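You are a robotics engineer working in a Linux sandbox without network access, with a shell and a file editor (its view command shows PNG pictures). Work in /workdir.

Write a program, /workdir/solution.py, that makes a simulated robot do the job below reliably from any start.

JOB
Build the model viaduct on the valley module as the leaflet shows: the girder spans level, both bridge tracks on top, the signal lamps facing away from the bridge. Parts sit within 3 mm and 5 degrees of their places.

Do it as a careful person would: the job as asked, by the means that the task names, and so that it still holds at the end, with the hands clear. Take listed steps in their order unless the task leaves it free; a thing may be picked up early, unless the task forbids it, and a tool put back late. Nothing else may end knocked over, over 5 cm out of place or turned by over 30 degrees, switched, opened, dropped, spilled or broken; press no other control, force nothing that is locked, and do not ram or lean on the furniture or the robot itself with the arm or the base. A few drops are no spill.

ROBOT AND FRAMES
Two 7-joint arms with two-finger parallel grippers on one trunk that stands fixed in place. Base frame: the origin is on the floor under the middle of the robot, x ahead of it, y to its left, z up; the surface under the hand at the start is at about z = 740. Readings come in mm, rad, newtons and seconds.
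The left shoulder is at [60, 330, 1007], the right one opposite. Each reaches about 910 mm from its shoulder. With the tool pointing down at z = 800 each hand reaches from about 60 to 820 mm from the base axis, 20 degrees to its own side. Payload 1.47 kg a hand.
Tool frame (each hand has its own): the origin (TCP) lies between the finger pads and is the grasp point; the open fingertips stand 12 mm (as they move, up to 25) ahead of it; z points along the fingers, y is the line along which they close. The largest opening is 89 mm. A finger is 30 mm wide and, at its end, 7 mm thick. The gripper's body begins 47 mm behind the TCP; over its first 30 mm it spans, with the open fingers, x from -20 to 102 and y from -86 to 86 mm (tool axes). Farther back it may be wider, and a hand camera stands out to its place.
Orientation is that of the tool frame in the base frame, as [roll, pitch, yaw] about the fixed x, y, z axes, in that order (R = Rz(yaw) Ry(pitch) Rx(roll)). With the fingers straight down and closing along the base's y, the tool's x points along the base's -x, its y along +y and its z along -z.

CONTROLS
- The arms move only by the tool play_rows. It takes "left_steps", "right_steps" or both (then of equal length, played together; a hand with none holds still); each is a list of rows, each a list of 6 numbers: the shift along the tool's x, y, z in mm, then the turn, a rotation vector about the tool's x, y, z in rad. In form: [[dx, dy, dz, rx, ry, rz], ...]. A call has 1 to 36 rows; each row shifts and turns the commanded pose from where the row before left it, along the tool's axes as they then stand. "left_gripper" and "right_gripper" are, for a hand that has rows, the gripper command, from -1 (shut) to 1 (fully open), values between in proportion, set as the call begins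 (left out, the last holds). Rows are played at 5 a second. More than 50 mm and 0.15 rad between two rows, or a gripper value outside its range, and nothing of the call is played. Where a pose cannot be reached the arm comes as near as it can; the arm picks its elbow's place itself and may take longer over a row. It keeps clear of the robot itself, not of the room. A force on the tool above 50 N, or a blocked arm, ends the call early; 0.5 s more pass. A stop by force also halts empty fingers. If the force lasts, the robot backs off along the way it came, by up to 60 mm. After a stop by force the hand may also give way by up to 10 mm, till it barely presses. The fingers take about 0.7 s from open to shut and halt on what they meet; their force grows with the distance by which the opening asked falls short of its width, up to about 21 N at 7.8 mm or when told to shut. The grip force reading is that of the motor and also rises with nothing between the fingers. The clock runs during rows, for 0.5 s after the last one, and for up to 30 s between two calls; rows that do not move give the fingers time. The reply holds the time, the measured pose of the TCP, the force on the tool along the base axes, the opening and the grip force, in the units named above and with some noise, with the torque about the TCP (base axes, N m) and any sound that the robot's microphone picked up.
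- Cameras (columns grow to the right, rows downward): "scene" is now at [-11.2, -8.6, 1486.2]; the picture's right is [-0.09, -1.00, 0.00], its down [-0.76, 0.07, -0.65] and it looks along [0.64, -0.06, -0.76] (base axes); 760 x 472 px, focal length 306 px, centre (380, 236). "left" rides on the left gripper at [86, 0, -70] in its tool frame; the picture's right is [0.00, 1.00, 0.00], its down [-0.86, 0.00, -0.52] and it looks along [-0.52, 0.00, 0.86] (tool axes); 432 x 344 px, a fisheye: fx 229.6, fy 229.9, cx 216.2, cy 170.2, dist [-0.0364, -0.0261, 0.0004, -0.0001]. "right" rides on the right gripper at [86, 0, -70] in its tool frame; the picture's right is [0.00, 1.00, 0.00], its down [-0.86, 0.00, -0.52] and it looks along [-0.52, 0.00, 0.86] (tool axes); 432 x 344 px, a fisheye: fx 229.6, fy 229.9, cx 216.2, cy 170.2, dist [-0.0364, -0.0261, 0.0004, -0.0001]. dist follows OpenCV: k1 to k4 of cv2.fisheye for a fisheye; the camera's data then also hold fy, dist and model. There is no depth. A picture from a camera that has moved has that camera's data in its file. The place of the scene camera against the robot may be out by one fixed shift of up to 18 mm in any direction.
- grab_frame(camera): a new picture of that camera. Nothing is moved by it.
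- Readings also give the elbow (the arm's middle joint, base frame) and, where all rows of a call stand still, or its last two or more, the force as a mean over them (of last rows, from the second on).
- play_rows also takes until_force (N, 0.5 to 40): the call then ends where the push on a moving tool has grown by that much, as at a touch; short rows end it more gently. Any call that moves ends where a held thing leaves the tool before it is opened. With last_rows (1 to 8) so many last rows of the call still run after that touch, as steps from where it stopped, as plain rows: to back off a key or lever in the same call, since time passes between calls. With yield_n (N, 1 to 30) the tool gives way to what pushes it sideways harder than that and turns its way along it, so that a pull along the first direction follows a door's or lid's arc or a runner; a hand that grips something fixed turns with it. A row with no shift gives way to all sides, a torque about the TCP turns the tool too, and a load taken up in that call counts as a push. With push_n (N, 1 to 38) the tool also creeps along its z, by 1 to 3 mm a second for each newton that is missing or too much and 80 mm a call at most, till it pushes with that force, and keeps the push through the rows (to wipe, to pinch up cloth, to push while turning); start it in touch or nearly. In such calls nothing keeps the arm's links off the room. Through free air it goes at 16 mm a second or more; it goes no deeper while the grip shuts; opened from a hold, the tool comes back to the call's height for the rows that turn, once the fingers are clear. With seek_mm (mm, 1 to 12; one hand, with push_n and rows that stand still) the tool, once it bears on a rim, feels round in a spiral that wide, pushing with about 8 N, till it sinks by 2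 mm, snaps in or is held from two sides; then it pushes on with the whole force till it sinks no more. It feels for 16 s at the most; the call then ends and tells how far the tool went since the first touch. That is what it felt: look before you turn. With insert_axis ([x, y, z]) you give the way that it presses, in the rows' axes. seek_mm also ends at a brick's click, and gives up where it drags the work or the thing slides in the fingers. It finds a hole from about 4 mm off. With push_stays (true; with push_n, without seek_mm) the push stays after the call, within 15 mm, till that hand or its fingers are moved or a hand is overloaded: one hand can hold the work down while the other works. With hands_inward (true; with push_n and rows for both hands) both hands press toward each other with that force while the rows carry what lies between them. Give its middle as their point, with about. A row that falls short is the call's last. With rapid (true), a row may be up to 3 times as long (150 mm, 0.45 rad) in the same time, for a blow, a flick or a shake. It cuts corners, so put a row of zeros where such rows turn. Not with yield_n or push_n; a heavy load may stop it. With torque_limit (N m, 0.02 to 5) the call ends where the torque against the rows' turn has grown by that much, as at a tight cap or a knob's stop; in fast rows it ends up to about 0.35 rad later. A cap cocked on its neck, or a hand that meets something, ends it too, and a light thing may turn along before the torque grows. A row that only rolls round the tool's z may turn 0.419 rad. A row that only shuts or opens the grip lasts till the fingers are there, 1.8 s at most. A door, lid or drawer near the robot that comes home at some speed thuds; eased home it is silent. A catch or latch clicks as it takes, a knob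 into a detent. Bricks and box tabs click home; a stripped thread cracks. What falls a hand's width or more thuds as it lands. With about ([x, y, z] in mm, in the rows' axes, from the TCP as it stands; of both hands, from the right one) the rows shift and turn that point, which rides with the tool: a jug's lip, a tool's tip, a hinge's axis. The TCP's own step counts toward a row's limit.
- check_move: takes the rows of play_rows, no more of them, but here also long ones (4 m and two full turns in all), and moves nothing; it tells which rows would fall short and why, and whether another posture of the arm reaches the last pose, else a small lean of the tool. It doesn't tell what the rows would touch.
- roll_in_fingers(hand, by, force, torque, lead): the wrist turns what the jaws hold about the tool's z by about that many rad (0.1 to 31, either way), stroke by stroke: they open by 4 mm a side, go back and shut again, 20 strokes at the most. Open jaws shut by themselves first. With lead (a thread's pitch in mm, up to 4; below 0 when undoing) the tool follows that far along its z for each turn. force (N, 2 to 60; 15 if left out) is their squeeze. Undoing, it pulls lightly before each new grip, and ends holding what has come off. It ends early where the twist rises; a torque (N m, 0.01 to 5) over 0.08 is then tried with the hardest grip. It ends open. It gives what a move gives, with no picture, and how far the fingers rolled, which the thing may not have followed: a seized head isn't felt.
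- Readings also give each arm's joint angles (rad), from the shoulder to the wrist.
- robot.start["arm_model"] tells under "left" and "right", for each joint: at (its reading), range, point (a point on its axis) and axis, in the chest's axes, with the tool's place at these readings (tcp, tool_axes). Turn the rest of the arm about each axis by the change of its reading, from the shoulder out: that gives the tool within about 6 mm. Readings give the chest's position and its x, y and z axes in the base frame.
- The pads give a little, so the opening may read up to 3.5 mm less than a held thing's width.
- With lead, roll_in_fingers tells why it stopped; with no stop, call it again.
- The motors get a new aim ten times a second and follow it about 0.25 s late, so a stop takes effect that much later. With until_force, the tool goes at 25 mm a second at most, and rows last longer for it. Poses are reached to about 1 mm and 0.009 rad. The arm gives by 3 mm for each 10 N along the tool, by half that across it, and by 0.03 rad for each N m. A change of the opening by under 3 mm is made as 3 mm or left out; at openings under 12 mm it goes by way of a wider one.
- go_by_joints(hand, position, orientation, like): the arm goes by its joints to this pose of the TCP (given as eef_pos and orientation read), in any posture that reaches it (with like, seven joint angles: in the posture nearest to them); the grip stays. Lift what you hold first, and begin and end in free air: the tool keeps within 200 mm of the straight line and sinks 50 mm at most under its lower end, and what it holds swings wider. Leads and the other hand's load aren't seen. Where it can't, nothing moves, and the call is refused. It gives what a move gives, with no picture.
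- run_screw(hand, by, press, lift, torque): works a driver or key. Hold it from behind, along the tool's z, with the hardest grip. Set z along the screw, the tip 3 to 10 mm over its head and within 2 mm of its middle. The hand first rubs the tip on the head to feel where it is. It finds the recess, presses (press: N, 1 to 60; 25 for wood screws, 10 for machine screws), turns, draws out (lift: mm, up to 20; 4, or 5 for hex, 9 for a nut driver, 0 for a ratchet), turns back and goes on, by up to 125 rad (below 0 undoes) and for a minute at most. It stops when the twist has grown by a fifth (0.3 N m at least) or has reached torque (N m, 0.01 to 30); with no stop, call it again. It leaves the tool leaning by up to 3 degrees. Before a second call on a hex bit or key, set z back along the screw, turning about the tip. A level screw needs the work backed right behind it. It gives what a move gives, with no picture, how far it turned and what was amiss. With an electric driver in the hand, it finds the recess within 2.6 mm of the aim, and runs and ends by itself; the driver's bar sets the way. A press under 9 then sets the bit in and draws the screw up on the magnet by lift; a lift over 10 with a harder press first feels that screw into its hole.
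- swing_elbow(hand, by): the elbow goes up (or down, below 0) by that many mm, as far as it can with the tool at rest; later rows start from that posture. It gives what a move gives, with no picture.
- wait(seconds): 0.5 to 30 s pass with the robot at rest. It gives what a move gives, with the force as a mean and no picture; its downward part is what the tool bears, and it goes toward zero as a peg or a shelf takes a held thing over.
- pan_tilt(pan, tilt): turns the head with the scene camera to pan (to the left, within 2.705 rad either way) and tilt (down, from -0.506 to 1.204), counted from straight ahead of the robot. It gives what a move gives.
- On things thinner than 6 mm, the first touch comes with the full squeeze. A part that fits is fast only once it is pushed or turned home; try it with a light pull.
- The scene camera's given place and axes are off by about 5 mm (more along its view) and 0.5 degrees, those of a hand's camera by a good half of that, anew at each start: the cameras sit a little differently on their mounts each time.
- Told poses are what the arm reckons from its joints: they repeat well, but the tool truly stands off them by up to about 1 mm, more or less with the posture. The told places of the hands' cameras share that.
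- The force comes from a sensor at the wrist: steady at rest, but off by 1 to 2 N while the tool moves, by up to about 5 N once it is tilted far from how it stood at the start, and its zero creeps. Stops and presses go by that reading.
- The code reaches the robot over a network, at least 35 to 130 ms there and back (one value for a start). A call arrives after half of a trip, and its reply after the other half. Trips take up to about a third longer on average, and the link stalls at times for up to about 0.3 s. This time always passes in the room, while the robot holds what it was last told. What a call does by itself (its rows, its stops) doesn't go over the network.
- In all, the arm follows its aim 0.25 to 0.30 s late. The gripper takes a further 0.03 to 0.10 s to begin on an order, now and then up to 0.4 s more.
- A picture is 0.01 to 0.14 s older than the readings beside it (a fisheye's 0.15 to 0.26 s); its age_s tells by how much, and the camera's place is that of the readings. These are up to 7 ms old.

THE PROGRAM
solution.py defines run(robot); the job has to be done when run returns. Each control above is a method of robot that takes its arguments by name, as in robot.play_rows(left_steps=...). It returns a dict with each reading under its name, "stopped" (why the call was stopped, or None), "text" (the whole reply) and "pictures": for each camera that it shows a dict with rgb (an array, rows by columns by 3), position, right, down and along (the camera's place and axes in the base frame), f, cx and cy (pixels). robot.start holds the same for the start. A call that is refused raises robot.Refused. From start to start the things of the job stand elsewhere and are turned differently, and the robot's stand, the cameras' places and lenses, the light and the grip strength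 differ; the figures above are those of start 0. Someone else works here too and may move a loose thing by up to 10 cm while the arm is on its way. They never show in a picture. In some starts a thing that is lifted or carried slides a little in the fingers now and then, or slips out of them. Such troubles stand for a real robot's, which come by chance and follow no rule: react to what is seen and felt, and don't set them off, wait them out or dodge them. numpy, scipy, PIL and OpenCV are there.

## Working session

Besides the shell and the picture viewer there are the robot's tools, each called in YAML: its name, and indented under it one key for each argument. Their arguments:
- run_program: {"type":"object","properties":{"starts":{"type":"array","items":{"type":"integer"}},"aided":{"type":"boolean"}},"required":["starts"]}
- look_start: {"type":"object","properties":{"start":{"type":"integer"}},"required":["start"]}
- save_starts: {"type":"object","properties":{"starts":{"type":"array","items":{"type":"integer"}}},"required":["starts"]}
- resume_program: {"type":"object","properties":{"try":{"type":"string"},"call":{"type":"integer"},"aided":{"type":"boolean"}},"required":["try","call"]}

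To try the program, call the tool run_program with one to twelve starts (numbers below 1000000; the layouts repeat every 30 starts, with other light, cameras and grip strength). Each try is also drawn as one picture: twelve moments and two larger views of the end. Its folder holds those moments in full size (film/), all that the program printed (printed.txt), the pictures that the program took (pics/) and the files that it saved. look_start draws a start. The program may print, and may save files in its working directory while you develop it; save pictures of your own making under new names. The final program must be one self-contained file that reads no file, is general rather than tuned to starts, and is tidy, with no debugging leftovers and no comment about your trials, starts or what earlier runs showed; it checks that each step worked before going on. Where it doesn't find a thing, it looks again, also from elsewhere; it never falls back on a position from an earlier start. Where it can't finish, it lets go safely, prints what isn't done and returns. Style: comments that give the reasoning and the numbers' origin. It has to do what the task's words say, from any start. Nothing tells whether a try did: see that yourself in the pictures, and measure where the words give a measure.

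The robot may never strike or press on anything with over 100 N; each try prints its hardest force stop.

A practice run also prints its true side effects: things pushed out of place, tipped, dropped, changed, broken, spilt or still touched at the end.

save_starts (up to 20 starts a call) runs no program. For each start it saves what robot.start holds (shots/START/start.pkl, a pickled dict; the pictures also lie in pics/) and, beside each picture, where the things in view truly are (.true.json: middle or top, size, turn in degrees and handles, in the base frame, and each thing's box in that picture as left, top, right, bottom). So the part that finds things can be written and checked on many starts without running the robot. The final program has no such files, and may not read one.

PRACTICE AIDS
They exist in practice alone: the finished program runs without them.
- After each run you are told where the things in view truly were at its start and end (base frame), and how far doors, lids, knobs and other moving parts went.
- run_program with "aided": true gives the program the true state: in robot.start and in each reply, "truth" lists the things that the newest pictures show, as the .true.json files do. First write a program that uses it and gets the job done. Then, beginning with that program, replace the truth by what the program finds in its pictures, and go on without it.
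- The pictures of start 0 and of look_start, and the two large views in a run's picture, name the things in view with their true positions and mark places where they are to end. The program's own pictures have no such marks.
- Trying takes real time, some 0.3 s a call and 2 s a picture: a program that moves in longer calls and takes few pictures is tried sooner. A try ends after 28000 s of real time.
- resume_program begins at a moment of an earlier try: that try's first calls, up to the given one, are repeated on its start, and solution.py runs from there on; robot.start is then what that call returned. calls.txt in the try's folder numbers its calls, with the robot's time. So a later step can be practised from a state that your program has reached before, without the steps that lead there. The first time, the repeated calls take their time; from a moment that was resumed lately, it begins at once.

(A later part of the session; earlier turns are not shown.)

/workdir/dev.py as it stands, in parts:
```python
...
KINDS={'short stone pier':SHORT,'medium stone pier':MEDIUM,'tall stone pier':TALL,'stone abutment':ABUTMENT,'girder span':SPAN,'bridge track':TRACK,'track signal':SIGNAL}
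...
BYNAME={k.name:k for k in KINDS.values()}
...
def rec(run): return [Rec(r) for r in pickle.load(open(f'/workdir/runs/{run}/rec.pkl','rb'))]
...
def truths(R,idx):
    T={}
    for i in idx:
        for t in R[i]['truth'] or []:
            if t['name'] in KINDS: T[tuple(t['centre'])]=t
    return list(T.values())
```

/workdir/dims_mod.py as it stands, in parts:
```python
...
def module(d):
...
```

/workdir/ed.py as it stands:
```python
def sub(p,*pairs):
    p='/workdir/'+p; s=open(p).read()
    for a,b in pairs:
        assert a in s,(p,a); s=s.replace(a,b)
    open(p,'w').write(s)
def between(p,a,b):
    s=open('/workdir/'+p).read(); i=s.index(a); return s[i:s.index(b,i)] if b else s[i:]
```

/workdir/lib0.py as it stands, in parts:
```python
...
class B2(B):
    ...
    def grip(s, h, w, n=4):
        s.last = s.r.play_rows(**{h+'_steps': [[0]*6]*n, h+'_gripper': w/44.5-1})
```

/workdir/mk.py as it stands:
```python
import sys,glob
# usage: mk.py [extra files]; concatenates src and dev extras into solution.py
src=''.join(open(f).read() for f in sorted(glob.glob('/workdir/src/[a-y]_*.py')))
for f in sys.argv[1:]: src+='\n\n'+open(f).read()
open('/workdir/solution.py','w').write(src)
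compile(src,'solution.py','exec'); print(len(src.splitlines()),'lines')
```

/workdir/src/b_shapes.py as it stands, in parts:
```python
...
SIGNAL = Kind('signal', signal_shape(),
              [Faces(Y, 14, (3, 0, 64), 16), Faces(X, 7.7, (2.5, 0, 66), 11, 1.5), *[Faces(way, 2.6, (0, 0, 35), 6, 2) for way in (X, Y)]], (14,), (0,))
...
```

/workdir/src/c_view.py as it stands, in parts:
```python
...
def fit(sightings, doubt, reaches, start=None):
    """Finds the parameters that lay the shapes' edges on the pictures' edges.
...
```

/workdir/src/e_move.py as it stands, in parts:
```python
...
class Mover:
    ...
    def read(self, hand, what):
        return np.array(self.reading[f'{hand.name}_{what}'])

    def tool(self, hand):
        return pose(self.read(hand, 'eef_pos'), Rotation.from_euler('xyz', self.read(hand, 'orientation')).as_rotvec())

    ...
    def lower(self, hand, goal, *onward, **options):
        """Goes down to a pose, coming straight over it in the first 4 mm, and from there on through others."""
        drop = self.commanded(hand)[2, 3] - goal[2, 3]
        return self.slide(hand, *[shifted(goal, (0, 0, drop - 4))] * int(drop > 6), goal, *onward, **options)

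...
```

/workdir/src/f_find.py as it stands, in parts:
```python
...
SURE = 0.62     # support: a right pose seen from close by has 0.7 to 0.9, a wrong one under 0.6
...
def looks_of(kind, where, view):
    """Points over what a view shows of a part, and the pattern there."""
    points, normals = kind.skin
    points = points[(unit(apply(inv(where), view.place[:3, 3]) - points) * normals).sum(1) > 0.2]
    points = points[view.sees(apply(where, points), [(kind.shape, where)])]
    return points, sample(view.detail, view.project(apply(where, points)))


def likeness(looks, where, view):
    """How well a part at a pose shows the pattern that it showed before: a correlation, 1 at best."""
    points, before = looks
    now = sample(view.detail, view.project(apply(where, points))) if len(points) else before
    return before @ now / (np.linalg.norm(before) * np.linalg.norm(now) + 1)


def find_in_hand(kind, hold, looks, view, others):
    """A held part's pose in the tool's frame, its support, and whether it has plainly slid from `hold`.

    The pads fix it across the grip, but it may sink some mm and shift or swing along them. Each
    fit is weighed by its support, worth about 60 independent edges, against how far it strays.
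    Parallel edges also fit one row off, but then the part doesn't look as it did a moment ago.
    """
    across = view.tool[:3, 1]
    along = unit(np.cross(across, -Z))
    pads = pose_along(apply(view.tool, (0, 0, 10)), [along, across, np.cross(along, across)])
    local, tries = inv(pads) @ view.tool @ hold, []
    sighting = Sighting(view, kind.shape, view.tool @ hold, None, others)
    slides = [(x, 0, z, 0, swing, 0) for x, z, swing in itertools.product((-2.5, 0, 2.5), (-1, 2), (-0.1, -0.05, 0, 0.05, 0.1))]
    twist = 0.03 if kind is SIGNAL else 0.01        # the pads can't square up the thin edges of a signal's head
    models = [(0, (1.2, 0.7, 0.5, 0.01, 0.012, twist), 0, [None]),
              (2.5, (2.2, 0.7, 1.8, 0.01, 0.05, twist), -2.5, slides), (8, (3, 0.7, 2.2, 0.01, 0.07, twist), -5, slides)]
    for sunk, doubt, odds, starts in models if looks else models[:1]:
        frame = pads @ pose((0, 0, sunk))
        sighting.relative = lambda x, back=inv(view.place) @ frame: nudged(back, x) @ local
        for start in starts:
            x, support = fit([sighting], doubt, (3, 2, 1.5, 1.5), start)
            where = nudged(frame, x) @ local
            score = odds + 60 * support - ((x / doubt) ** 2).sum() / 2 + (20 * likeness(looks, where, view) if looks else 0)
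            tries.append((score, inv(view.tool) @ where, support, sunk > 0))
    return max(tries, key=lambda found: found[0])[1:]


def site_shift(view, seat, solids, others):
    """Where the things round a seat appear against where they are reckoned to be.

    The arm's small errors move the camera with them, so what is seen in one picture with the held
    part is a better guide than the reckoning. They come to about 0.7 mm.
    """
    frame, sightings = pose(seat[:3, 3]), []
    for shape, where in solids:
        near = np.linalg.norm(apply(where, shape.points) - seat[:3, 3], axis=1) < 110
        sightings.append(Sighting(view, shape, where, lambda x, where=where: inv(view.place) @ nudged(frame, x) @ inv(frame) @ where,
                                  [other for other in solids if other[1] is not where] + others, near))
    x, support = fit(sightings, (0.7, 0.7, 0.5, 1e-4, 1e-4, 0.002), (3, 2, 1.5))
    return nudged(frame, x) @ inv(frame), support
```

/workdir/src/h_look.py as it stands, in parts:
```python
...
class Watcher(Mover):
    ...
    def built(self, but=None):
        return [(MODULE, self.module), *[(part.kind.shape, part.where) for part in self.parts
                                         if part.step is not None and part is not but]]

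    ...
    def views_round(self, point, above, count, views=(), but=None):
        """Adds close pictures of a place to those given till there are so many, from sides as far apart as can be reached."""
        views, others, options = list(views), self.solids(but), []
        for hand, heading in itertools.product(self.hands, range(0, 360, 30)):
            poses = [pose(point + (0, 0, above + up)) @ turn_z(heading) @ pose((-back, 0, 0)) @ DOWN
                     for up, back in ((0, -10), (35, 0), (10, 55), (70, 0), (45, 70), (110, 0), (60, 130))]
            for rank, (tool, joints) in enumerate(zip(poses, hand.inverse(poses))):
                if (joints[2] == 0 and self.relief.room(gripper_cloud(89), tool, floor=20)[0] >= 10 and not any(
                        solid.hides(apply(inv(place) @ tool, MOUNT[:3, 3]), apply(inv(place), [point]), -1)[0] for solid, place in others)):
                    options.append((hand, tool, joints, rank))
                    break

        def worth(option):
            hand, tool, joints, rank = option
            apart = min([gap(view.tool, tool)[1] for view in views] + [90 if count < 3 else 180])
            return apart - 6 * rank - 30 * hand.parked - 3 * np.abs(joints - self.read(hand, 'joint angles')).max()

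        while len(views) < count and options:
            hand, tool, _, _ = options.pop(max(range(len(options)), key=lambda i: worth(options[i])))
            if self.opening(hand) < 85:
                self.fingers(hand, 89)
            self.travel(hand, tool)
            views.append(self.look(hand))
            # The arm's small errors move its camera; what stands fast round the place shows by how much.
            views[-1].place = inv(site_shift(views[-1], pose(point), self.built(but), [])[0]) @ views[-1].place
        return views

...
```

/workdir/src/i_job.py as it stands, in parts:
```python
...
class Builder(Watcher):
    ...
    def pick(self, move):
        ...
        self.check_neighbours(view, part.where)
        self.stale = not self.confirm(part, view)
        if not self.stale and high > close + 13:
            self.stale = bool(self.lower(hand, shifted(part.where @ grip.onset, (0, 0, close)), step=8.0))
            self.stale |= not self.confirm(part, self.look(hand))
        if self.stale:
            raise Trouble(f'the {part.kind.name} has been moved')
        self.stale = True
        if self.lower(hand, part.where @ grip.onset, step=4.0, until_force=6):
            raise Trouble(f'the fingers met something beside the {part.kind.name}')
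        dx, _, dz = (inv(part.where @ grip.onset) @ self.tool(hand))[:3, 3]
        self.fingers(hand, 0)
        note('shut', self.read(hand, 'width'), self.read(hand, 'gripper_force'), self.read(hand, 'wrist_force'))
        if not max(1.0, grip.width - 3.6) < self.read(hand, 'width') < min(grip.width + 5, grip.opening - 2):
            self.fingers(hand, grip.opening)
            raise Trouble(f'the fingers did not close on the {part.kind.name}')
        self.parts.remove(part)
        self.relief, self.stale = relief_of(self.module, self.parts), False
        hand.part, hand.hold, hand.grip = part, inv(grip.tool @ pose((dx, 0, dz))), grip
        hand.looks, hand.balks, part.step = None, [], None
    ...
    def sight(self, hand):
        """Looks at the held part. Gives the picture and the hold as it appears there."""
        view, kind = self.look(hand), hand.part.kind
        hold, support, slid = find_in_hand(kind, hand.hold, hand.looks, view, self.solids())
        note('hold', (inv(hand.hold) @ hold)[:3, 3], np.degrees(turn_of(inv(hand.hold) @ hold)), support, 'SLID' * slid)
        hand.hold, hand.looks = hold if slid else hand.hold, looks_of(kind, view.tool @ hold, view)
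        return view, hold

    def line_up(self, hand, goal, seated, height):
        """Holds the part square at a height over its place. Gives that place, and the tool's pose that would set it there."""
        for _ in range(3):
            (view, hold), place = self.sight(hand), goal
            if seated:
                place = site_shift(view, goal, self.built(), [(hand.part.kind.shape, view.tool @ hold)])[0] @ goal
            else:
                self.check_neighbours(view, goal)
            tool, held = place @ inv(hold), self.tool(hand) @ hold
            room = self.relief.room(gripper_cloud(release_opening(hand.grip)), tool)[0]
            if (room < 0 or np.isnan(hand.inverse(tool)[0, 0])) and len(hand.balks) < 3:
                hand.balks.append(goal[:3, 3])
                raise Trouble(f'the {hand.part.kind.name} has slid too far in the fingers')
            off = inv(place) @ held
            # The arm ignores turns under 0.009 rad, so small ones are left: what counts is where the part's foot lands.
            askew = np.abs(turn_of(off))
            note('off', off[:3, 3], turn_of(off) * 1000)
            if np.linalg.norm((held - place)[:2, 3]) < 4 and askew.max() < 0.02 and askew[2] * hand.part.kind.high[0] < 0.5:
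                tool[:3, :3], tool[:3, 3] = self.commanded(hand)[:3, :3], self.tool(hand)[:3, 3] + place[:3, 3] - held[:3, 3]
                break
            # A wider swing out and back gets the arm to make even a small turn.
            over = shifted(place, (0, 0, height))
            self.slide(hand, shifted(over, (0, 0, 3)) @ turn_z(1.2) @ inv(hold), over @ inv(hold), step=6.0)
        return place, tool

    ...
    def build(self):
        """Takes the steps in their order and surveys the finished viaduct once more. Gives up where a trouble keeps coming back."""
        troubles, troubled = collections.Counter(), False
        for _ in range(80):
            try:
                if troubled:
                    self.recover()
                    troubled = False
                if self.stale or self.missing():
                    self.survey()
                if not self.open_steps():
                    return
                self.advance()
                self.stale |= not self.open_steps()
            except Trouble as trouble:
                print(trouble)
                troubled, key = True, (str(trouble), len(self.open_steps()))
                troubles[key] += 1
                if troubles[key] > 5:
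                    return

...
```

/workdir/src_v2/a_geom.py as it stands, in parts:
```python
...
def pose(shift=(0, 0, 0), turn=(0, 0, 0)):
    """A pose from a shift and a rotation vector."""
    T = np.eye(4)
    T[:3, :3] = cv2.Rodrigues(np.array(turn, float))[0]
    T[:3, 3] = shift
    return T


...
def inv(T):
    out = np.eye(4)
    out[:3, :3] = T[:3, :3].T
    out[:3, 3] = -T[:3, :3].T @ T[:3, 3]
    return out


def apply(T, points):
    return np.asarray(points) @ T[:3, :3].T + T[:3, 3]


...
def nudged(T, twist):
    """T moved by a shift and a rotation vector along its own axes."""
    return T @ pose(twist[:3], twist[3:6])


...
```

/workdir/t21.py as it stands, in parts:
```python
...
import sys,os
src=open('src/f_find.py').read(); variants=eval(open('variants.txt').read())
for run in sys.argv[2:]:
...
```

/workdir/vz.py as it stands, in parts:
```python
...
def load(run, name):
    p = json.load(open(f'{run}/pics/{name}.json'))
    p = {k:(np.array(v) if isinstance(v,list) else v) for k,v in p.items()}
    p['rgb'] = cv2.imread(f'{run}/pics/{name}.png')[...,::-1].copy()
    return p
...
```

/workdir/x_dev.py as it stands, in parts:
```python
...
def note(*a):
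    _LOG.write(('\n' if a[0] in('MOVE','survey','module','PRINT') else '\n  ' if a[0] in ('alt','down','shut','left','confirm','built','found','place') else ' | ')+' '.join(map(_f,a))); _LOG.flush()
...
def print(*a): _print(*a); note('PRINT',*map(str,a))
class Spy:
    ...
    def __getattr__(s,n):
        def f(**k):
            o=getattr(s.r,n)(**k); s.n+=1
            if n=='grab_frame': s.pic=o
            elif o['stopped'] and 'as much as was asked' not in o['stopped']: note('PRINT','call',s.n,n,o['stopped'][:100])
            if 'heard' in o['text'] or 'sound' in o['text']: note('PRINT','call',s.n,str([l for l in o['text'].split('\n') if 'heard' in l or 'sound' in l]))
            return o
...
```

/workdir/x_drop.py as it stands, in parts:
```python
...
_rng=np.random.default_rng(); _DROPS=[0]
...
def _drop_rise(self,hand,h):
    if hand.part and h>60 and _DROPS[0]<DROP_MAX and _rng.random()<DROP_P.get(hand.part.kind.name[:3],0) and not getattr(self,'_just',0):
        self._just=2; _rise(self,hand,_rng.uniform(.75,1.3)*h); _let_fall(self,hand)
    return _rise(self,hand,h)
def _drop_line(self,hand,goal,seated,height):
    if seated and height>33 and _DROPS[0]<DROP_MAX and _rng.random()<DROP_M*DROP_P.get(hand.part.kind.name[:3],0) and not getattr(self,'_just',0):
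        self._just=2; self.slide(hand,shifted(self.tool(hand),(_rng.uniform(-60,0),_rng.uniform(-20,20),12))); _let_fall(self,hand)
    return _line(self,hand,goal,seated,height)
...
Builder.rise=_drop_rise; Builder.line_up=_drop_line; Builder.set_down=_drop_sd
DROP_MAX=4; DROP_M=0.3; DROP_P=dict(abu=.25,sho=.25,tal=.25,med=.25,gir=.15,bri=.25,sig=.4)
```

```bash
cd /workdir && cat > e1.py <<'EOF'
from ed import *
sub('src/i_job.py',("""        hand.hold, hand.looks = hold if slid else hand.hold, looks_of(kind, view.tool @ hold, view)
""","""        hand.hold, hand.looks = hold if slid else hand.hold, looks_of(kind, view.tool @ hold, view)
        view.in_front.append((kind.shape, view.tool @ hold))
"""),
("site_shift(view, goal, self.built(), [(hand.part.kind.shape, view.tool @ hold)])[0] @ goal","site_shift(view, goal, self.built()) @ goal"),
("""until_force=6):
            raise""","""until_force=6):
            note('met', (self.tool(hand) - part.where @ grip.onset)[:3, 3], self.read(hand, 'wrist_force'), self.read(hand, 'moment') * 1000, self.reading['stopped'])
            raise"""))
sub('src/h_look.py',("inv(site_shift(views[-1], pose(point), self.built(but), [])[0])","inv(site_shift(views[-1], pose(point), self.built(but)))"))
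sub('src/f_find.py',("def site_shift(view, seat, solids, others):","def site_shift(view, seat, solids):"),
("if other[1] is not where] + others, near))","if other[1] is not where], near))"),
("""    x, support = fit(sightings, (0.7, 0.7, 0.5, 1e-4, 1e-4, 0.002), (3, 2, 1.5))
    return nudged(frame, x) @ inv(frame), support
""","""    return nudged(frame, fit(sightings, (0.7, 0.7, 0.5, 1e-4, 1e-4, 0.002), (3, 2, 1.5))[0]) @ inv(frame)
"""),
(between('src/f_find.py',"    slides = [(x, 0, z","def site_shift"),
'''    twist = 0.03 if kind is SIGNAL else 0.01        # the pads can't square up the thin edges of a signal's head
    # Each way it may have slid: how far it sank, the doubts along, down and in the swing, and how unlikely that is.
    slides = [(0, 1.2, 0.5, 0.012, 0), (2.5, 2.2, 1.8, 0.05, 2.5), (8, 3, 2.2, 0.07, 5), (14, 4, 2.2, 0.15, 8), (20, 4, 2.2, 0.2, 9)]
    for sunk, *doubts, unlikely in slides if looks else slides[:1]:
        frame, doubt = pads @ pose((0, 0, sunk)), np.array([doubts[0], 0.7, doubts[1], 0.01, doubts[2], twist])
        sighting.relative = lambda x, back=inv(view.place) @ frame: nudged(back, x) @ local
        starts = itertools.product((-1, 0, 1), [0], (-0.5, 1), [0], (-1.7, -0.85, 0, 0.85, 1.7), [0]) if sunk else [0]
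        for start in starts:
            x, support = fit([sighting], doubt, (3, 2, 1.5, 1.5), doubt * start)
            where = nudged(frame, x) @ local
            score = 60 * support - unlikely - ((x / doubt) ** 2).sum() / 2 + (20 * likeness(looks, where, view) if looks else 0)
            tries.append((score, inv(view.tool) @ where, support, sunk > 0))
        best = max(tries, key=lambda found: found[0])[1:]
        if sunk > 5 and best[1] > SURE:
            break
    return best


'''))
EOF
python3 e1.py; cat t18.py | head -30; cat t18s.py; python3 - <<'EOF'
import pickle
R=pickle.load(open('/workdir/runs/021_start34/rec.pkl','rb')); print(R[98]['call'],R[98]['tool'].round(2),R[98]['opening'])
EOF
grep -n "" runs/021_start34/calls.txt | sed -n '/^4[3-9][0-9]:/p' | awk '{printf "%s %s %s; ", $1,$2,$4}' | cut -c1-900
```

```text
exec(open('/workdir/dev.py').read())
import sys,os
runs=sorted(r for r in os.listdir('runs') if r[:3] in('017','018','019'))[int(sys.argv[1])::2]
out=[]
for run in runs:
    R=rec(run)
    for LW in (20,):
      prev=None
      for i,r in enumerate(R[:135]):
        if not r['held']: prev=None; continue
        v=r['view']; k=BYNAME[r['held']]; oth=[(MODULE,r['module'])]+[(BYNAME[a].shape,c) for a,c,_ in r['parts'] if c is not None]
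        if prev is None: hold=r['hold']; looks=(np.zeros((0,3)),np.zeros(0)); first=1
        else: first=0
        T=[t for t in r['truth'] if KINDS.get(t['name']) is k and np.linalg.norm(t['centre']-apply(v.tool@hold,k.middle))<14]
        h,sup,slid=find_in_hand(k,hold,looks,v,oth); lk=likeness(looks,v.tool@h,v)
        if slid: hold=h
        looks=looks_of(k,v.tool@h,v); prev=1
        if T:
            w=v.tool@h; e=apply(w,k.middle)-T[0]['centre']; tl=np.degrees(np.arccos(w[2,2]))-T[0]['tilt']
            out.append((LW,run,i,k.name,first,e,tl,sup,slid,lk))
pickle.dump(out,open(f'o{sys.argv[1]}','wb'))
import pickle,numpy as np
np.set_printoptions(precision=1,suppress=True,linewidth=160)
O=pickle.load(open('o0','rb'))+pickle.load(open('o1','rb'))
for LW in sorted({o[0] for o in O}):
    P=[o for o in O if o[0]==LW]; bad=[o for o in P if np.abs(o[5]).max()>2.3 or abs(o[6])>2.6]
    print(LW,len(P),'slid',sum(o[8] for o in P),'bad',len(bad))
    last=None
    for o in bad:
        if last!=(o[1],o[3]): print('  ',o[1],o[2],o[3],o[4],o[5],f'{o[6]:.1f} {o[7]:.2f} {o[8]} lk {o[9]:.2f}')
        last=o[1],o[3]
for k in sorted({o[3] for o in O}): print(k,np.percentile([o[9]*100 for o in O if o[0] and o[3]==k and not o[4]],[2,10,50,90]),np.percentile([o[7]*100 for o in O if o[0] and o[3]==k],[2,10,50,90]))
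391 [[-1.200e-01  9.900e-01  0.000e+00  4.996e+02]
 [ 9.900e-01  1.200e-01  0.000e+00  1.780e+01]
 [-0.000e+00  0.000e+00 -1.000e+00  7.971e+02]
 [ 0.000e+00  0.000e+00  0.000e+00  1.000e+00]] 17
430:430 697.8 grab_frame; 431:431 700.1 go_by_joints; 432:432 701.2 wait; 433:433 701.4 grab_frame; 434:434 703.1 go_by_joints; 435:435 704.1 wait; 436:436 704.2 grab_frame; 437:437 706.1 go_by_joints; 438:438 708.3 go_by_joints; 439:439 709.5 wait; 440:440 709.6 grab_frame; 441:441 713.1 go_by_joints; 442:442 714.1 wait; 443:443 714.3 grab_frame; 444:444 715.7 go_by_joints; 445:445 716.8 wait; 446:446 716.9 grab_frame; 447:447 719.0 go_by_joints; 448:448 720.1 wait; 449:449 720.2 grab_frame; 450:450 725.2 go_by_joints; 451:451 726.3 wait; 452:452 726.4 grab_frame; 453:453 728.6 go_by_joints; 454:454 729.7 wait; 455:455 729.8 grab_frame; 456:456 731.3 go_by_joints; 457:457 732.4 wait; 458:458 732.4 grab_frame; 459:459 747.3 play_rows; 460:460 753.5 go_by_joints; 461:461 759.3 go_by_joints; 462:462 760.4 wait; 463:463 760.5 grab_frame; 464:464 763.4 play_rows; 465:465 764.4 wait; 466:466 
```

```bash
cd /workdir && cat > solution.py <<'EOF'
import numpy as np
def run(robot):
    s=robot.start; print(s['left_eef_pos'],s['left_wrist_force'])
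    for n in (12,3):
        r=robot.play_rows(left_steps=[[0,0,3.6,0,0,0]]*n,until_force=6)
        print(r['left_eef_pos'],r['left_wrist_force'],r['left_moment'],r['stopped'],r['left_elbow'])
        if r['stopped']: break
    robot.grab_frame(camera='left'); robot.grab_frame(camera='scene')
EOF
(OMP_NUM_THREADS=1 python3 t18.py 0 & OMP_NUM_THREADS=1 python3 t18.py 1; wait); python3 t18s.py | head -20
```

```text
20 532 slid 22 bad 25
   017_start5 25 abutment 0 [ 0.1 -3.  -2. ] -2.0 0.62 True lk 0.62
   017_start3 30 abutment 0 [-0.2  2.4 -2.4] -0.3 0.48 False lk 0.81
   017_start3 114 signal 0 [ 1.1 -2.4 -0.2] 0.5 0.70 True lk 0.81
   017_start6 70 medium pier 1 [ 0.8  2.1 -1.2] -2.8 0.75 True lk 0.00
   019_start12 35 abutment 0 [ 0.7  0.4 -4.7] 2.4 0.63 True lk -0.19
abutment [26.6 53.7 81.9 98.8] [47.7 51.6 72.9 83.8]
bridge track [92.9 93.8 95.9 98.2] [80.3 82.2 86.3 89.6]
girder span [56.3 67.6 85.7 94. ] [62.4 67.3 73.1 82.8]
medium pier [71.5 76.9 86.2 92.7] [69.4 73.5 77.5 81.9]
short pier [55.4 59.  79.3 91.4] [67.5 72.9 76.8 81.5]
signal [67.7 78.4 86.5 97.2] [55.4 59.1 66.1 72.7]
tall pier [68.2 68.6 79.2 91.1] [70.  71.7 74.9 81.2]
```

resume_program:
  try: "021_start34"
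  call: 391

```text
start 34: the program ran to its end; ended at 643 s after 3 calls; force stops 0; side effects: vd span1 is still touched; picture: runs/022_start34/film.png
truly, at the start (base frame, mm): short stone pier middle [690.0, -338.0, 774.0], turned 101.0 degrees; tall stone pier middle [662.0, 317.0, 790.0], turned -15.0 degrees; medium stone pier middle [581.0, 233.0, 782.0], turned -1.0 degrees; stone abutment middle [487.0, 196.0, 770.0], turned 134.0 degrees; bridge track middle [452.0, 49.0, 745.0], turned -88.0 degrees; track signal middle [405.0, 131.0, 781.0], turned 178.0 degrees; stone abutment middle [512.0, -250.0, 770.0], turned 173.0 degrees; bridge track middle [436.0, -163.0, 745.0], turned -92.0 degrees; track signal middle [454.0, -337.0, 781.0], turned -169.0 degrees; girder span middle [479.0, 280.0, 750.0], turned -61.0 degrees; girder span middle [511.0, 19.0, 750.0], turned 97.0 degrees; girder span middle [515.0, -140.0, 750.0], turned -86.0 degrees; girder span middle [547.0, -354.0, 750.0], turned 9.0 degrees; valley module middle [597.0, -40.0, 808.0], turned -90.0 degrees; wheelset middle [480.0, 374.0, 754.0], turned -90.0 degrees; viaduct leaflet middle [732.0, -40.0, 885.0], turned -90.0 degrees
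truly, at the end (base frame, mm): short stone pier middle [597.0, 47.0, 820.0], turned 90.0 degrees; tall stone pier middle [597.0, -40.0, 804.0], turned 90.0 degrees; medium stone pier middle [597.0, -129.0, 812.0], turned 90.0 degrees; bridge track middle [452.0, 49.0, 745.0], turned -88.0 degrees; track signal middle [405.0, 131.0, 781.0], turned 178.0 degrees; stone abutment middle [597.0, -216.0, 842.0], turned -90.0 degrees; bridge track middle [436.0, -163.0, 745.0], turned -92.0 degrees; track signal middle [454.0, -337.0, 781.0], turned -169.0 degrees; girder span middle [512.0, 19.0, 750.0], turned 97.0 degrees; girder span middle [515.0, -140.0, 750.0], turned -86.0 degrees; girder span middle [547.0, -354.0, 750.0], turned 9.0 degrees; valley module middle [597.0, -40.0, 808.0], turned -90.0 degrees; viaduct leaflet middle [732.0, -40.0, 885.0], turned -90.0 degrees; green lead middle [314.0, -519.0, 743.0]; green plug middle [428.0, -490.0, 746.0], turned -90.0 degrees; green plug middle [428.0, -548.0, 746.0], turned -90.0 degrees
[499.5, 18.2, 797.2] [0.0, -0.3, 0.4]
[500.4, 17.6, 768.8] [-0.3, 0.3, 1.0] [-0.05, -0.01, 0.01] stopped in row 11 (left hand): the force on the tool changed by as much as was asked; the commanded pose now lies on the row's line, as far along as the tool got [215.0, 220.2, 1236.1]
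```

```bash
cd /workdir && cat > e1.py <<'EOF'
from ed import *
sub('src/i_job.py',("""        if self.lower(hand, part.where @ grip.onset, step=4.0, until_force=6):
""","""        self.lower(hand, part.where @ grip.onset, step=4.0, until_force=6)
        # The fingertips go to within 2 mm of what is under them, so a touch at the very end does no harm.
        if (self.tool(hand) - part.where @ grip.onset)[2, 3] > 2.5:
"""))
EOF
python3 e1.py; grep -n -B9 -A4 "no clear way" runs/021_start24/notes.txt | cut -c1-250; python3 - <<'EOF'
import pickle,numpy as np
np.set_printoptions(precision=2,suppress=True)
R=pickle.load(open('/workdir/runs/021_start24/rec.pkl','rb'))
for i in range(90,95): print(i,R[i]['hand'],R[i]['held'],R[i]['opening'],R[i]['tool'][:3,3],R[i]['tool'][:3,0],R[i]['tool'][:3,2])
EOF
```

```text
74-  confirm tall pier [0.3 0.4] 0.86
75-  shut 37.90 28.10 [-0.5 0.3 0.3] | #85 | hold [0.2 0.5 -0.1] [0.4 -0.3 0.0] 0.81  | #86 | hold [-0.3 0.8 0.0] [0.4 0.1 -0.1] 0.76  | off [-0.7 0.9 128.0] [5.8 0.5 4.1]
76-  down 15 [0.5 0.1 14.8] False [0.2 0.4 -1.0] [-70.0 30.0 -10.0] | #87 | hold [-0.5 1.0 0.1] [0.5 0.1 -0.0] 0.82  | off [0.0 0.6 15.1] [8.0 -0.8 4.0]
77-  down -1.50 [0.2 -0.1 -0.5] False [-0.6 0.6 1.5] [-50.0 50.0 -10.0] | #88 | #89
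78-  left [-0.4 0.8 -0.3] [0.9 0.4 -0.3] 0.72
79-MOVE medium pier left 1.56 24 20.02 True 530.20 | #90 | near medium pier 0.76
80-  confirm medium pier [0.5 0.2] 0.76 | #91
81-  confirm medium pier [0.4 0.1] 0.74
82-  shut 23.90 27.70 [0.1 0.7 -0.4] | #92 | hold [0.4 -0.7 0.2] [-0.1 -0.1 0.1] 0.78 
83:PRINT no clear way for the left hand | #93 | hold [0.5 -0.6 0.3] [-0.2 -0.1 -0.1] 0.79  | near girder span 0.62 | near signal 0.69 | near bridge track 0.71 | off [0.5 -0.7 115.8] [-0.6 -2.9 -0.7]
84-  down [0.2 1.0 -0.4] | #94 | #95
85-  left [-0.2 2.0 0.0] [-0.0 -0.0 -0.3] 0.74
86-MOVE medium pier right 0.40 38 0.00 True 584.50 | #96 | near girder span 0.79 | near signal 0.69 | near bridge track 0.85 | near medium pier 0.81
87-  confirm medium pier [0.3 0.1] 0.81 | #97
90 left None 38 [718.5 299.5 883.2] [-0.94  0.07 -0.35] [ 0.34 -0.02 -0.94]
91 left None 38 [718.6 299.8 863.2] [-0.94  0.07 -0.35] [ 0.34 -0.03 -0.94]
92 left medium pier 24 [717.6 299.9 827.9] [-0.94  0.07 -0.34] [ 0.34 -0.02 -0.94]
93 left medium pier 24 [462.7  83.9 944. ] [ 0.    0.94 -0.34] [ 0.   -0.34 -0.94]
94 left None 88 [457.8  71.4 868.5] [ 0.49  0.87 -0.  ] [-0. -0. -1.]
```

```bash
cd /workdir && cat > t31.py <<'EOF'
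exec(open('/workdir/dev.py').read())
import sys,os,re
# natural slips: in which call, and where the part went
for run in sorted(os.listdir('runs')):
    if not os.path.exists(f'runs/{run}/notes.txt') or run[:3]<'015' or run[:3]=='020' or not os.path.exists(f'runs/{run}/rec.pkl'): continue
    t=open(f'runs/{run}/notes.txt').read()
    if 'DROP' in t or 'slipped' not in t: continue
    R=pickle.load(open(f'runs/{run}/rec.pkl','rb'))
    for m in re.finditer(r'(?:PRINT call (\d+) (\w+) ([^\n]*)\n)?PRINT the ([a-z ]+) slipped[^\n]*?#(\d+)',t):
        i=int(m[5]); k=BYNAME[m[4]]; r=R[i-1]; M=r['module']
        if not r['held']: continue
        c=apply(r['tool']@r['hold'],k.middle); P=[apply(w,k.middle) for a,w,_ in r['parts'] if a==k.name and w is not None and np.linalg.norm(apply(w,k.middle)-c)>5]
        T=[x for x in truths(R,range(i,min(i+20,len(R)))) if KINDS[x['name']] is k and all(np.linalg.norm(p-x['centre'])>5 for p in P)]
        print(run,k.name[:3],m[2],'calls after look',m[1] and int(m[1])-r['call'],'from',apply(inv(M),c).astype(int),'to',[(apply(inv(M),np.array(x['centre'],float)).astype(int).tolist(),x['tilt']) for x in T])
EOF
python3 t31.py; python3 mk.py x_dev.py x_drop.py
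```

```text
021_start25 tal None calls after look None from [ 54 295  49] to [([68, 381, 19], 90)]
021_start25 bri play_rows calls after look 1 from [  0 -88 144] to [([0, -85, 130], 1)]
021_start26 gir play_rows calls after look 1 from [-102 -189    9] to [([-101, -188, 10], 0)]
021_start26 gir None calls after look None from [-100 -189    9] to [([-98, -188, 10], 0)]
021_start28 sho play_rows calls after look 1 from [  0  87 175] to [([-31, 1, 31], 102)]
021_start28 med play_rows calls after look 1 from [100 308  41] to [([100, 306, 42], 0)]
021_start35 sig play_rows calls after look 1 from [-127  258   40] to [([-199, 240, 7], 89)]
1868 lines
```

```bash
cd /workdir && python3 - <<'EOF'
from ed import *
sub('x_drop.py',("if hand.part and h>60 and","if hand.part and h>60 and self.tool(hand)[0,3]>self.module[0,3]-135 and"),("_rng.uniform(.75,1.3)*h","_rng.uniform(.4,1.1)*h"),
("(_rng.uniform(-60,0),_rng.uniform(-20,20),12)","(_rng.uniform(-25,8),_rng.uniform(-15,15),_rng.uniform(0,12))"),("DROP_MAX=4; DROP_M=0.3;","DROP_MAX=5; DROP_M=0.8;"))
sub('x_dev.py',("o['stopped'][:100])","o['stopped'][:100],o['left_eef_pos'],o['right_eef_pos'])"))
sub('src/i_job.py',("if troubles[key] > 5:","if troubles[key] > 3:"))
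EOF
python3 mk.py x_dev.py x_drop.py
```

```text
1868 lines
```

run_program:
  starts: [36,37,38,39,40,41]
  aided: true

```text
start 36: the program ran to its end; ended at 6069 s after 3101 calls; force stops 0; side effects: none; picture: runs/023_start36/film.png
truly, at the start (base frame, mm): short stone pier middle [646.0, -372.0, 774.0], turned -54.0 degrees; tall stone pier middle [517.0, 228.0, 790.0], turned 66.0 degrees; medium stone pier middle [766.0, 281.0, 782.0], turned -174.0 degrees; stone abutment middle [461.0, 196.0, 770.0], turned -174.0 degrees; bridge track middle [470.0, -1.0, 745.0], turned -85.0 degrees; track signal middle [562.0, 162.0, 781.0], turned 160.0 degrees; stone abutment middle [560.0, -337.0, 770.0], turned 140.0 degrees; bridge track middle [481.0, -197.0, 745.0], turned -99.0 degrees; track signal middle [571.0, -287.0, 781.0], turned -152.0 degrees; girder span middle [529.0, 77.0, 750.0], turned -95.0 degrees; girder span middle [545.0, -33.0, 750.0], turned -91.0 degrees; girder span middle [552.0, -166.0, 750.0], turned -105.0 degrees; girder span middle [526.0, -423.0, 750.0], turned -134.0 degrees; valley module middle [647.0, -90.0, 808.0], turned -90.0 degrees; green plug middle [478.0, -540.0, 746.0], turned -90.0 degrees; green lead middle [364.0, -569.0, 743.0]
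truly, at the end (base frame, mm): short stone pier middle [647.0, -2.0, 820.0], turned -90.0 degrees; tall stone pier middle [647.0, -90.0, 804.0], turned 90.0 degrees; medium stone pier middle [647.0, -179.0, 812.0], turned -90.0 degrees; stone abutment middle [647.0, 86.0, 842.0], turned 90.0 degrees; bridge track middle [648.0, -2.0, 868.0], turned -90.0 degrees; track signal middle [621.0, 146.0, 746.0], turned 0.0 degrees; stone abutment middle [647.0, -266.0, 842.0], turned -90.0 degrees; bridge track middle [648.0, -179.0, 868.0], turned -90.0 degrees; track signal middle [614.0, 118.0, 909.0], turned 90.0 degrees; girder span middle [648.0, 41.0, 858.0], turned 90.0 degrees; girder span middle [647.0, -46.0, 858.0], turned -90.0 degrees; girder span middle [647.0, -134.0, 858.0], turned -90.0 degrees; girder span middle [647.0, -223.0, 858.0], turned -90.0 degrees; green lead middle [364.0, -569.0, 743.0]; green plug middle [478.0, -540.0, 746.0], turned -90.0 degrees; wheelset middle [530.0, 456.0, 754.0], turned -90.0 degrees
the short pier slipped out of the fingers
the medium pier slipped out of the fingers
the bridge track slipped out of the fingers
not found: bridge track
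not found: bridge track
not found: girder span, bridge track
not found: bridge track
not found: bridge track
not found: bridge track
the signal slipped out of the fingers
another part, the signal, has been moved
not found: signal
no signal lies within reach
no signal lies within reach
no signal lies within reach
no signal lies within reach
Not done: step 13 (signal).

start 37: the program ran to its end; ended at 2077 s after 1092 calls; force stops 0; side effects: none; picture: runs/023_start37/film.png
truly, at the start (base frame, mm): short stone pier middle [627.0, -348.0, 774.0], turned -177.0 degrees; tall stone pier middle [574.0, 233.0, 790.0], turned -101.0 degrees; medium stone pier middle [563.0, 288.0, 782.0], turned 151.0 degrees; stone abutment middle [536.0, 182.0, 770.0], turned 96.0 degrees; bridge track middle [469.0, 52.0, 745.0], turned -87.0 degrees; track signal middle [480.0, 208.0, 781.0], turned 172.0 degrees; stone abutment middle [675.0, -425.0, 770.0], turned 120.0 degrees; bridge track middle [486.0, -144.0, 745.0], turned -90.0 degrees; track signal middle [483.0, -302.0, 781.0], turned 144.0 degrees; girder span middle [743.0, 340.0, 750.0], turned -127.0 degrees; girder span middle [547.0, 12.0, 750.0], turned -86.0 degrees; girder span middle [547.0, -140.0, 750.0], turned -97.0 degrees; girder span middle [551.0, -275.0, 750.0], turned -70.0 degrees; valley module middle [647.0, -40.0, 808.0], turned -90.0 degrees; wheelset middle [530.0, 374.0, 754.0], turned -90.0 degrees; viaduct leaflet middle [782.0, -40.0, 885.0], turned -90.0 degrees
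truly, at the end (base frame, mm): short stone pier middle [647.0, 48.0, 820.0], turned 90.0 degrees; tall stone pier middle [684.0, 408.0, 760.0], turned -130.0 degrees; medium stone pier middle [508.0, 323.0, 755.0], turned 114.0 degrees; stone abutment middle [647.0, 135.0, 842.0], turned 90.0 degrees; bridge track middle [469.0, 52.0, 745.0], turned -87.0 degrees; track signal middle [480.0, 208.0, 781.0], turned 172.0 degrees; stone abutment middle [647.0, -216.0, 842.0], turned -90.0 degrees; bridge track middle [486.0, -144.0, 745.0], turned -90.0 degrees; track signal middle [483.0, -302.0, 781.0], turned 144.0 degrees; girder span middle [752.0, 337.0, 750.0], turned -114.0 degrees; girder span middle [547.0, 12.0, 750.0], turned -86.0 degrees; girder span middle [547.0, -140.0, 750.0], turned -97.0 degrees; girder span middle [551.0, -275.0, 750.0], turned -70.0 degrees; green lead middle [364.0, -519.0, 743.0]; green plug middle [478.0, -490.0, 746.0], turned -90.0 degrees; green plug middle [478.0, -548.0, 746.0], turned -90.0 degrees
the abutment slipped out of the fingers
the abutment did not stay where it was put
the abutment slipped out of the fingers
the tall pier slipped out of the fingers
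no tall pier lies within reach
no tall pier lies within reach
no tall pier lies within reach
no tall pier lies within reach
Not done: step 4 (tall pier).
Not done: step 5 (medium pier).
Not done: step 6 (girder span).
Not done: step 7 (girder span).
Not done: step 8 (girder span).
Not done: step 9 (girder span).
Not done: step 10 (bridge track).
Not done: step 11 (bridge track).
Not done: step 12 (signal).
Not done: step 13 (signal).

start 38: the program ran to its end; ended at 767 s after 478 calls; force stops 0; side effects: none; picture: runs/023_start38/film.png
truly, at the start (base frame, mm): short stone pier middle [642.0, -318.0, 774.0], turned 44.0 degrees; tall stone pier middle [532.0, 300.0, 790.0], turned -159.0 degrees; medium stone pier middle [743.0, 241.0, 782.0], turned 4.0 degrees; stone abutment middle [728.0, 321.0, 770.0], turned -138.0 degrees; bridge track middle [492.0, 81.0, 745.0], turned -92.0 degrees; track signal middle [568.0, 238.0, 781.0], turned -171.0 degrees; stone abutment middle [495.0, -324.0, 770.0], turned -51.0 degrees; bridge track middle [484.0, -141.0, 745.0], turned -88.0 degrees; track signal middle [574.0, -325.0, 781.0], turned 166.0 degrees; girder span middle [554.0, 147.0, 750.0], turned -85.0 degrees; girder span middle [550.0, 18.0, 750.0], turned -89.0 degrees; girder span middle [542.0, -140.0, 750.0], turned -96.0 degrees; girder span middle [753.0, -355.0, 750.0], turned -43.0 degrees; valley module middle [647.0, -40.0, 808.0], turned -90.0 degrees; wheelset middle [530.0, 374.0, 754.0], turned -90.0 degrees; viaduct leaflet middle [782.0, -40.0, 885.0], turned -90.0 degrees
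truly, at the end (base frame, mm): short stone pier middle [647.0, 47.0, 820.0], turned 90.0 degrees; tall stone pier middle [595.0, 333.0, 751.0], turned -155.0 degrees; medium stone pier middle [743.0, 241.0, 782.0], turned 4.0 degrees; stone abutment middle [647.0, 136.0, 842.0], turned 91.0 degrees; bridge track middle [492.0, 81.0, 745.0], turned -92.0 degrees; track signal middle [568.0, 238.0, 781.0], turned -171.0 degrees; stone abutment middle [647.0, -216.0, 842.0], turned -90.0 degrees; bridge track middle [484.0, -141.0, 745.0], turned -88.0 degrees; track signal middle [574.0, -325.0, 781.0], turned 166.0 degrees; girder span middle [554.0, 147.0, 750.0], turned -85.0 degrees; girder span middle [550.0, 18.0, 750.0], turned -89.0 degrees; girder span middle [542.0, -140.0, 750.0], turned -96.0 degrees; girder span middle [753.0, -355.0, 750.0], turned -43.0 degrees; green lead middle [364.0, -519.0, 743.0]; green plug middle [478.0, -490.0, 746.0], turned -90.0 degrees; green plug middle [478.0, -548.0, 746.0], turned -90.0 degrees
the tall pier slipped out of the fingers
no tall pier lies within reach
no tall pier lies within reach
no tall pier lies within reach
no tall pier lies within reach
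Not done: step 4 (tall pier).
Not done: step 5 (medium pier).
Not done: step 6 (girder span).
Not done: step 7 (girder span).
Not done: step 8 (girder span).
Not done: step 9 (girder span).
Not done: step 10 (bridge track).
Not done: step 11 (bridge track).
Not done: step 12 (signal).
Not done: step 13 (signal).

start 39: the program ran to its end; ended at 816 s after 469 calls; force stops 0; side effects: none; picture: runs/023_start39/film.png
truly, at the start (base frame, mm): short stone pier middle [486.0, -386.0, 774.0], turned -88.0 degrees; tall stone pier middle [494.0, 278.0, 790.0], turned 11.0 degrees; medium stone pier middle [593.0, 248.0, 782.0], turned 25.0 degrees; stone abutment middle [767.0, 221.0, 770.0], turned 125.0 degrees; bridge track middle [459.0, 63.0, 745.0], turned -89.0 degrees; track signal middle [485.0, 209.0, 781.0], turned -165.0 degrees; stone abutment middle [464.0, -326.0, 770.0], turned 59.0 degrees; bridge track middle [466.0, -130.0, 745.0], turned -86.0 degrees; track signal middle [600.0, -360.0, 781.0], turned -173.0 degrees; girder span middle [651.0, 340.0, 750.0], turned 4.0 degrees; girder span middle [514.0, 58.0, 750.0], turned -97.0 degrees; girder span middle [554.0, -155.0, 750.0], turned 72.0 degrees; girder span middle [691.0, -329.0, 750.0], turned -9.0 degrees; valley module middle [647.0, -40.0, 808.0], turned -90.0 degrees; green plug middle [478.0, -490.0, 746.0], turned -90.0 degrees; green lead middle [364.0, -519.0, 743.0]
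truly, at the end (base frame, mm): short stone pier middle [486.0, -386.0, 774.0], turned -88.0 degrees; tall stone pier middle [494.0, 278.0, 790.0], turned 11.0 degrees; medium stone pier middle [593.0, 248.0, 782.0], turned 25.0 degrees; stone abutment middle [739.0, 225.0, 752.0], turned 143.0 degrees; bridge track middle [459.0, 63.0, 745.0], turned -89.0 degrees; track signal middle [485.0, 209.0, 781.0], turned -165.0 degrees; stone abutment middle [647.0, 136.0, 842.0], turned 90.0 degrees; bridge track middle [466.0, -130.0, 745.0], turned -86.0 degrees; track signal middle [600.0, -360.0, 781.0], turned -173.0 degrees; girder span middle [651.0, 340.0, 750.0], turned 4.0 degrees; girder span middle [514.0, 58.0, 750.0], turned -97.0 degrees; girder span middle [554.0, -155.0, 750.0], turned 72.0 degrees; girder span middle [691.0, -329.0, 750.0], turned -9.0 degrees; green lead middle [364.0, -519.0, 743.0]; green plug middle [478.0, -490.0, 746.0], turned -90.0 degrees; green plug middle [478.0, -548.0, 746.0], turned -90.0 degrees
the abutment slipped out of the fingers
no abutment lies within reach
no abutment lies within reach
no abutment lies within reach
no abutment lies within reach
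Not done: step 2 (abutment).
Not done: step 3 (short pier).
Not done: step 4 (tall pier).
Not done: step 5 (medium pier).
Not done: step 6 (girder span).
Not done: step 7 (girder span).
Not done: step 8 (girder span).
Not done: step 9 (girder span).
Not done: step 10 (bridge track).
Not done: step 11 (bridge track).
Not done: step 12 (signal).
Not done: step 13 (signal).

start 40: the program ran to its end; ended at 1150 s after 676 calls; force stops 0; side effects: none; picture: runs/023_start40/film.png
truly, at the start (base frame, mm): short stone pier middle [602.0, -392.0, 774.0], turned -7.0 degrees; tall stone pier middle [786.0, 202.0, 790.0], turned -117.0 degrees; medium stone pier middle [695.0, 216.0, 782.0], turned -112.0 degrees; stone abutment middle [590.0, 203.0, 770.0], turned 123.0 degrees; bridge track middle [485.0, 28.0, 745.0], turned -99.0 degrees; track signal middle [503.0, 176.0, 781.0], turned 147.0 degrees; stone abutment middle [713.0, -360.0, 770.0], turned 93.0 degrees; bridge track middle [476.0, -178.0, 745.0], turned -88.0 degrees; track signal middle [459.0, -317.0, 781.0], turned -168.0 degrees; girder span middle [559.0, 79.0, 750.0], turned -90.0 degrees; girder span middle [547.0, -30.0, 750.0], turned -90.0 degrees; girder span middle [535.0, -147.0, 750.0], turned 92.0 degrees; girder span middle [512.0, -404.0, 750.0], turned 45.0 degrees; valley module middle [647.0, -90.0, 808.0], turned -90.0 degrees; green plug middle [478.0, -540.0, 746.0], turned -90.0 degrees
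truly, at the end (base frame, mm): short stone pier middle [647.0, -2.0, 820.0], turned -90.0 degrees; tall stone pier middle [790.0, 174.0, 751.0], turned -138.0 degrees; medium stone pier middle [695.0, 216.0, 782.0], turned -112.0 degrees; stone abutment middle [647.0, 86.0, 842.0], turned 90.0 degrees; bridge track middle [485.0, 28.0, 745.0], turned -99.0 degrees; track signal middle [503.0, 176.0, 781.0], turned 147.0 degrees; stone abutment middle [647.0, -266.0, 842.0], turned -90.0 degrees; bridge track middle [476.0, -178.0, 745.0], turned -88.0 degrees; track signal middle [459.0, -317.0, 781.0], turned -168.0 degrees; girder span middle [559.0, 79.0, 750.0], turned -90.0 degrees; girder span middle [547.0, -30.0, 750.0], turned -90.0 degrees; girder span middle [535.0, -147.0, 750.0], turned 92.0 degrees; girder span middle [512.0, -404.0, 750.0], turned 45.0 degrees; green lead middle [364.0, -569.0, 743.0]; green plug middle [478.0, -540.0, 746.0], turned -90.0 degrees; wheelset middle [530.0, 456.0, 754.0], turned -90.0 degrees
the abutment slipped out of the fingers
the abutment slipped out of the fingers
the tall pier slipped out of the fingers
no tall pier lies within reach
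no tall pier lies within reach
no tall pier lies within reach
no tall pier lies within reach
Not done: step 4 (tall pier).
Not done: step 5 (medium pier).
Not done: step 6 (girder span).
Not done: step 7 (girder span).
Not done: step 8 (girder span).
Not done: step 9 (girder span).
Not done: step 10 (bridge track).
Not done: step 11 (bridge track).
Not done: step 12 (signal).
Not done: step 13 (signal).

start 41: the program ran to its end; ended at 2086 s after 1014 calls; force stops 0; side effects: none; picture: runs/023_start41/film.png
truly, at the start (base frame, mm): short stone pier middle [490.0, -243.0, 774.0], turned 38.0 degrees; tall stone pier middle [479.0, 242.0, 790.0], turned 116.0 degrees; medium stone pier middle [568.0, 338.0, 782.0], turned -124.0 degrees; stone abutment middle [677.0, 379.0, 770.0], turned -118.0 degrees; bridge track middle [437.0, 60.0, 745.0], turned -95.0 degrees; track signal middle [405.0, 213.0, 781.0], turned 177.0 degrees; stone abutment middle [541.0, -322.0, 770.0], turned -155.0 degrees; bridge track middle [424.0, -141.0, 745.0], turned -84.0 degrees; track signal middle [417.0, -286.0, 781.0], turned -152.0 degrees; girder span middle [501.0, 138.0, 750.0], turned -93.0 degrees; girder span middle [499.0, 7.0, 750.0], turned -97.0 degrees; girder span middle [513.0, -97.0, 750.0], turned -93.0 degrees; girder span middle [460.0, -354.0, 750.0], turned 132.0 degrees; valley module middle [597.0, -40.0, 808.0], turned -90.0 degrees; green plug middle [428.0, -490.0, 746.0], turned -90.0 degrees; viaduct leaflet middle [732.0, -40.0, 885.0], turned -90.0 degrees
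truly, at the end (base frame, mm): short stone pier middle [490.0, -243.0, 774.0], turned 38.0 degrees; tall stone pier middle [479.0, 242.0, 790.0], turned 116.0 degrees; medium stone pier middle [568.0, 338.0, 782.0], turned -124.0 degrees; stone abutment middle [689.0, 467.0, 754.0], turned 90.0 degrees; bridge track middle [437.0, 60.0, 745.0], turned -95.0 degrees; track signal middle [405.0, 213.0, 781.0], turned 177.0 degrees; stone abutment middle [541.0, -322.0, 770.0], turned -155.0 degrees; bridge track middle [424.0, -141.0, 745.0], turned -84.0 degrees; track signal middle [417.0, -286.0, 781.0], turned -152.0 degrees; girder span middle [501.0, 138.0, 750.0], turned -93.0 degrees; girder span middle [499.0, 7.0, 750.0], turned -97.0 degrees; girder span middle [513.0, -97.0, 750.0], turned -93.0 degrees; girder span middle [460.0, -354.0, 750.0], turned 132.0 degrees; green lead middle [314.0, -519.0, 743.0]; green plug middle [428.0, -490.0, 746.0], turned -90.0 degrees; green plug middle [428.0, -548.0, 746.0], turned -90.0 degrees
the abutment slipped out of the fingers
not found: abutment
not found: abutment
not found: abutment
not found: abutment
Not done: step 1 (abutment).
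Not done: step 2 (abutment).
Not done: step 3 (short pier).
Not done: step 4 (tall pier).
Not done: step 5 (medium pier).
Not done: step 6 (girder span).
Not done: step 7 (girder span).
Not done: step 8 (girder span).
Not done: step 9 (girder span).
Not done: step 10 (bridge track).
Not done: step 11 (bridge track).
Not done: step 12 (signal).
Not done: step 13 (signal).
```

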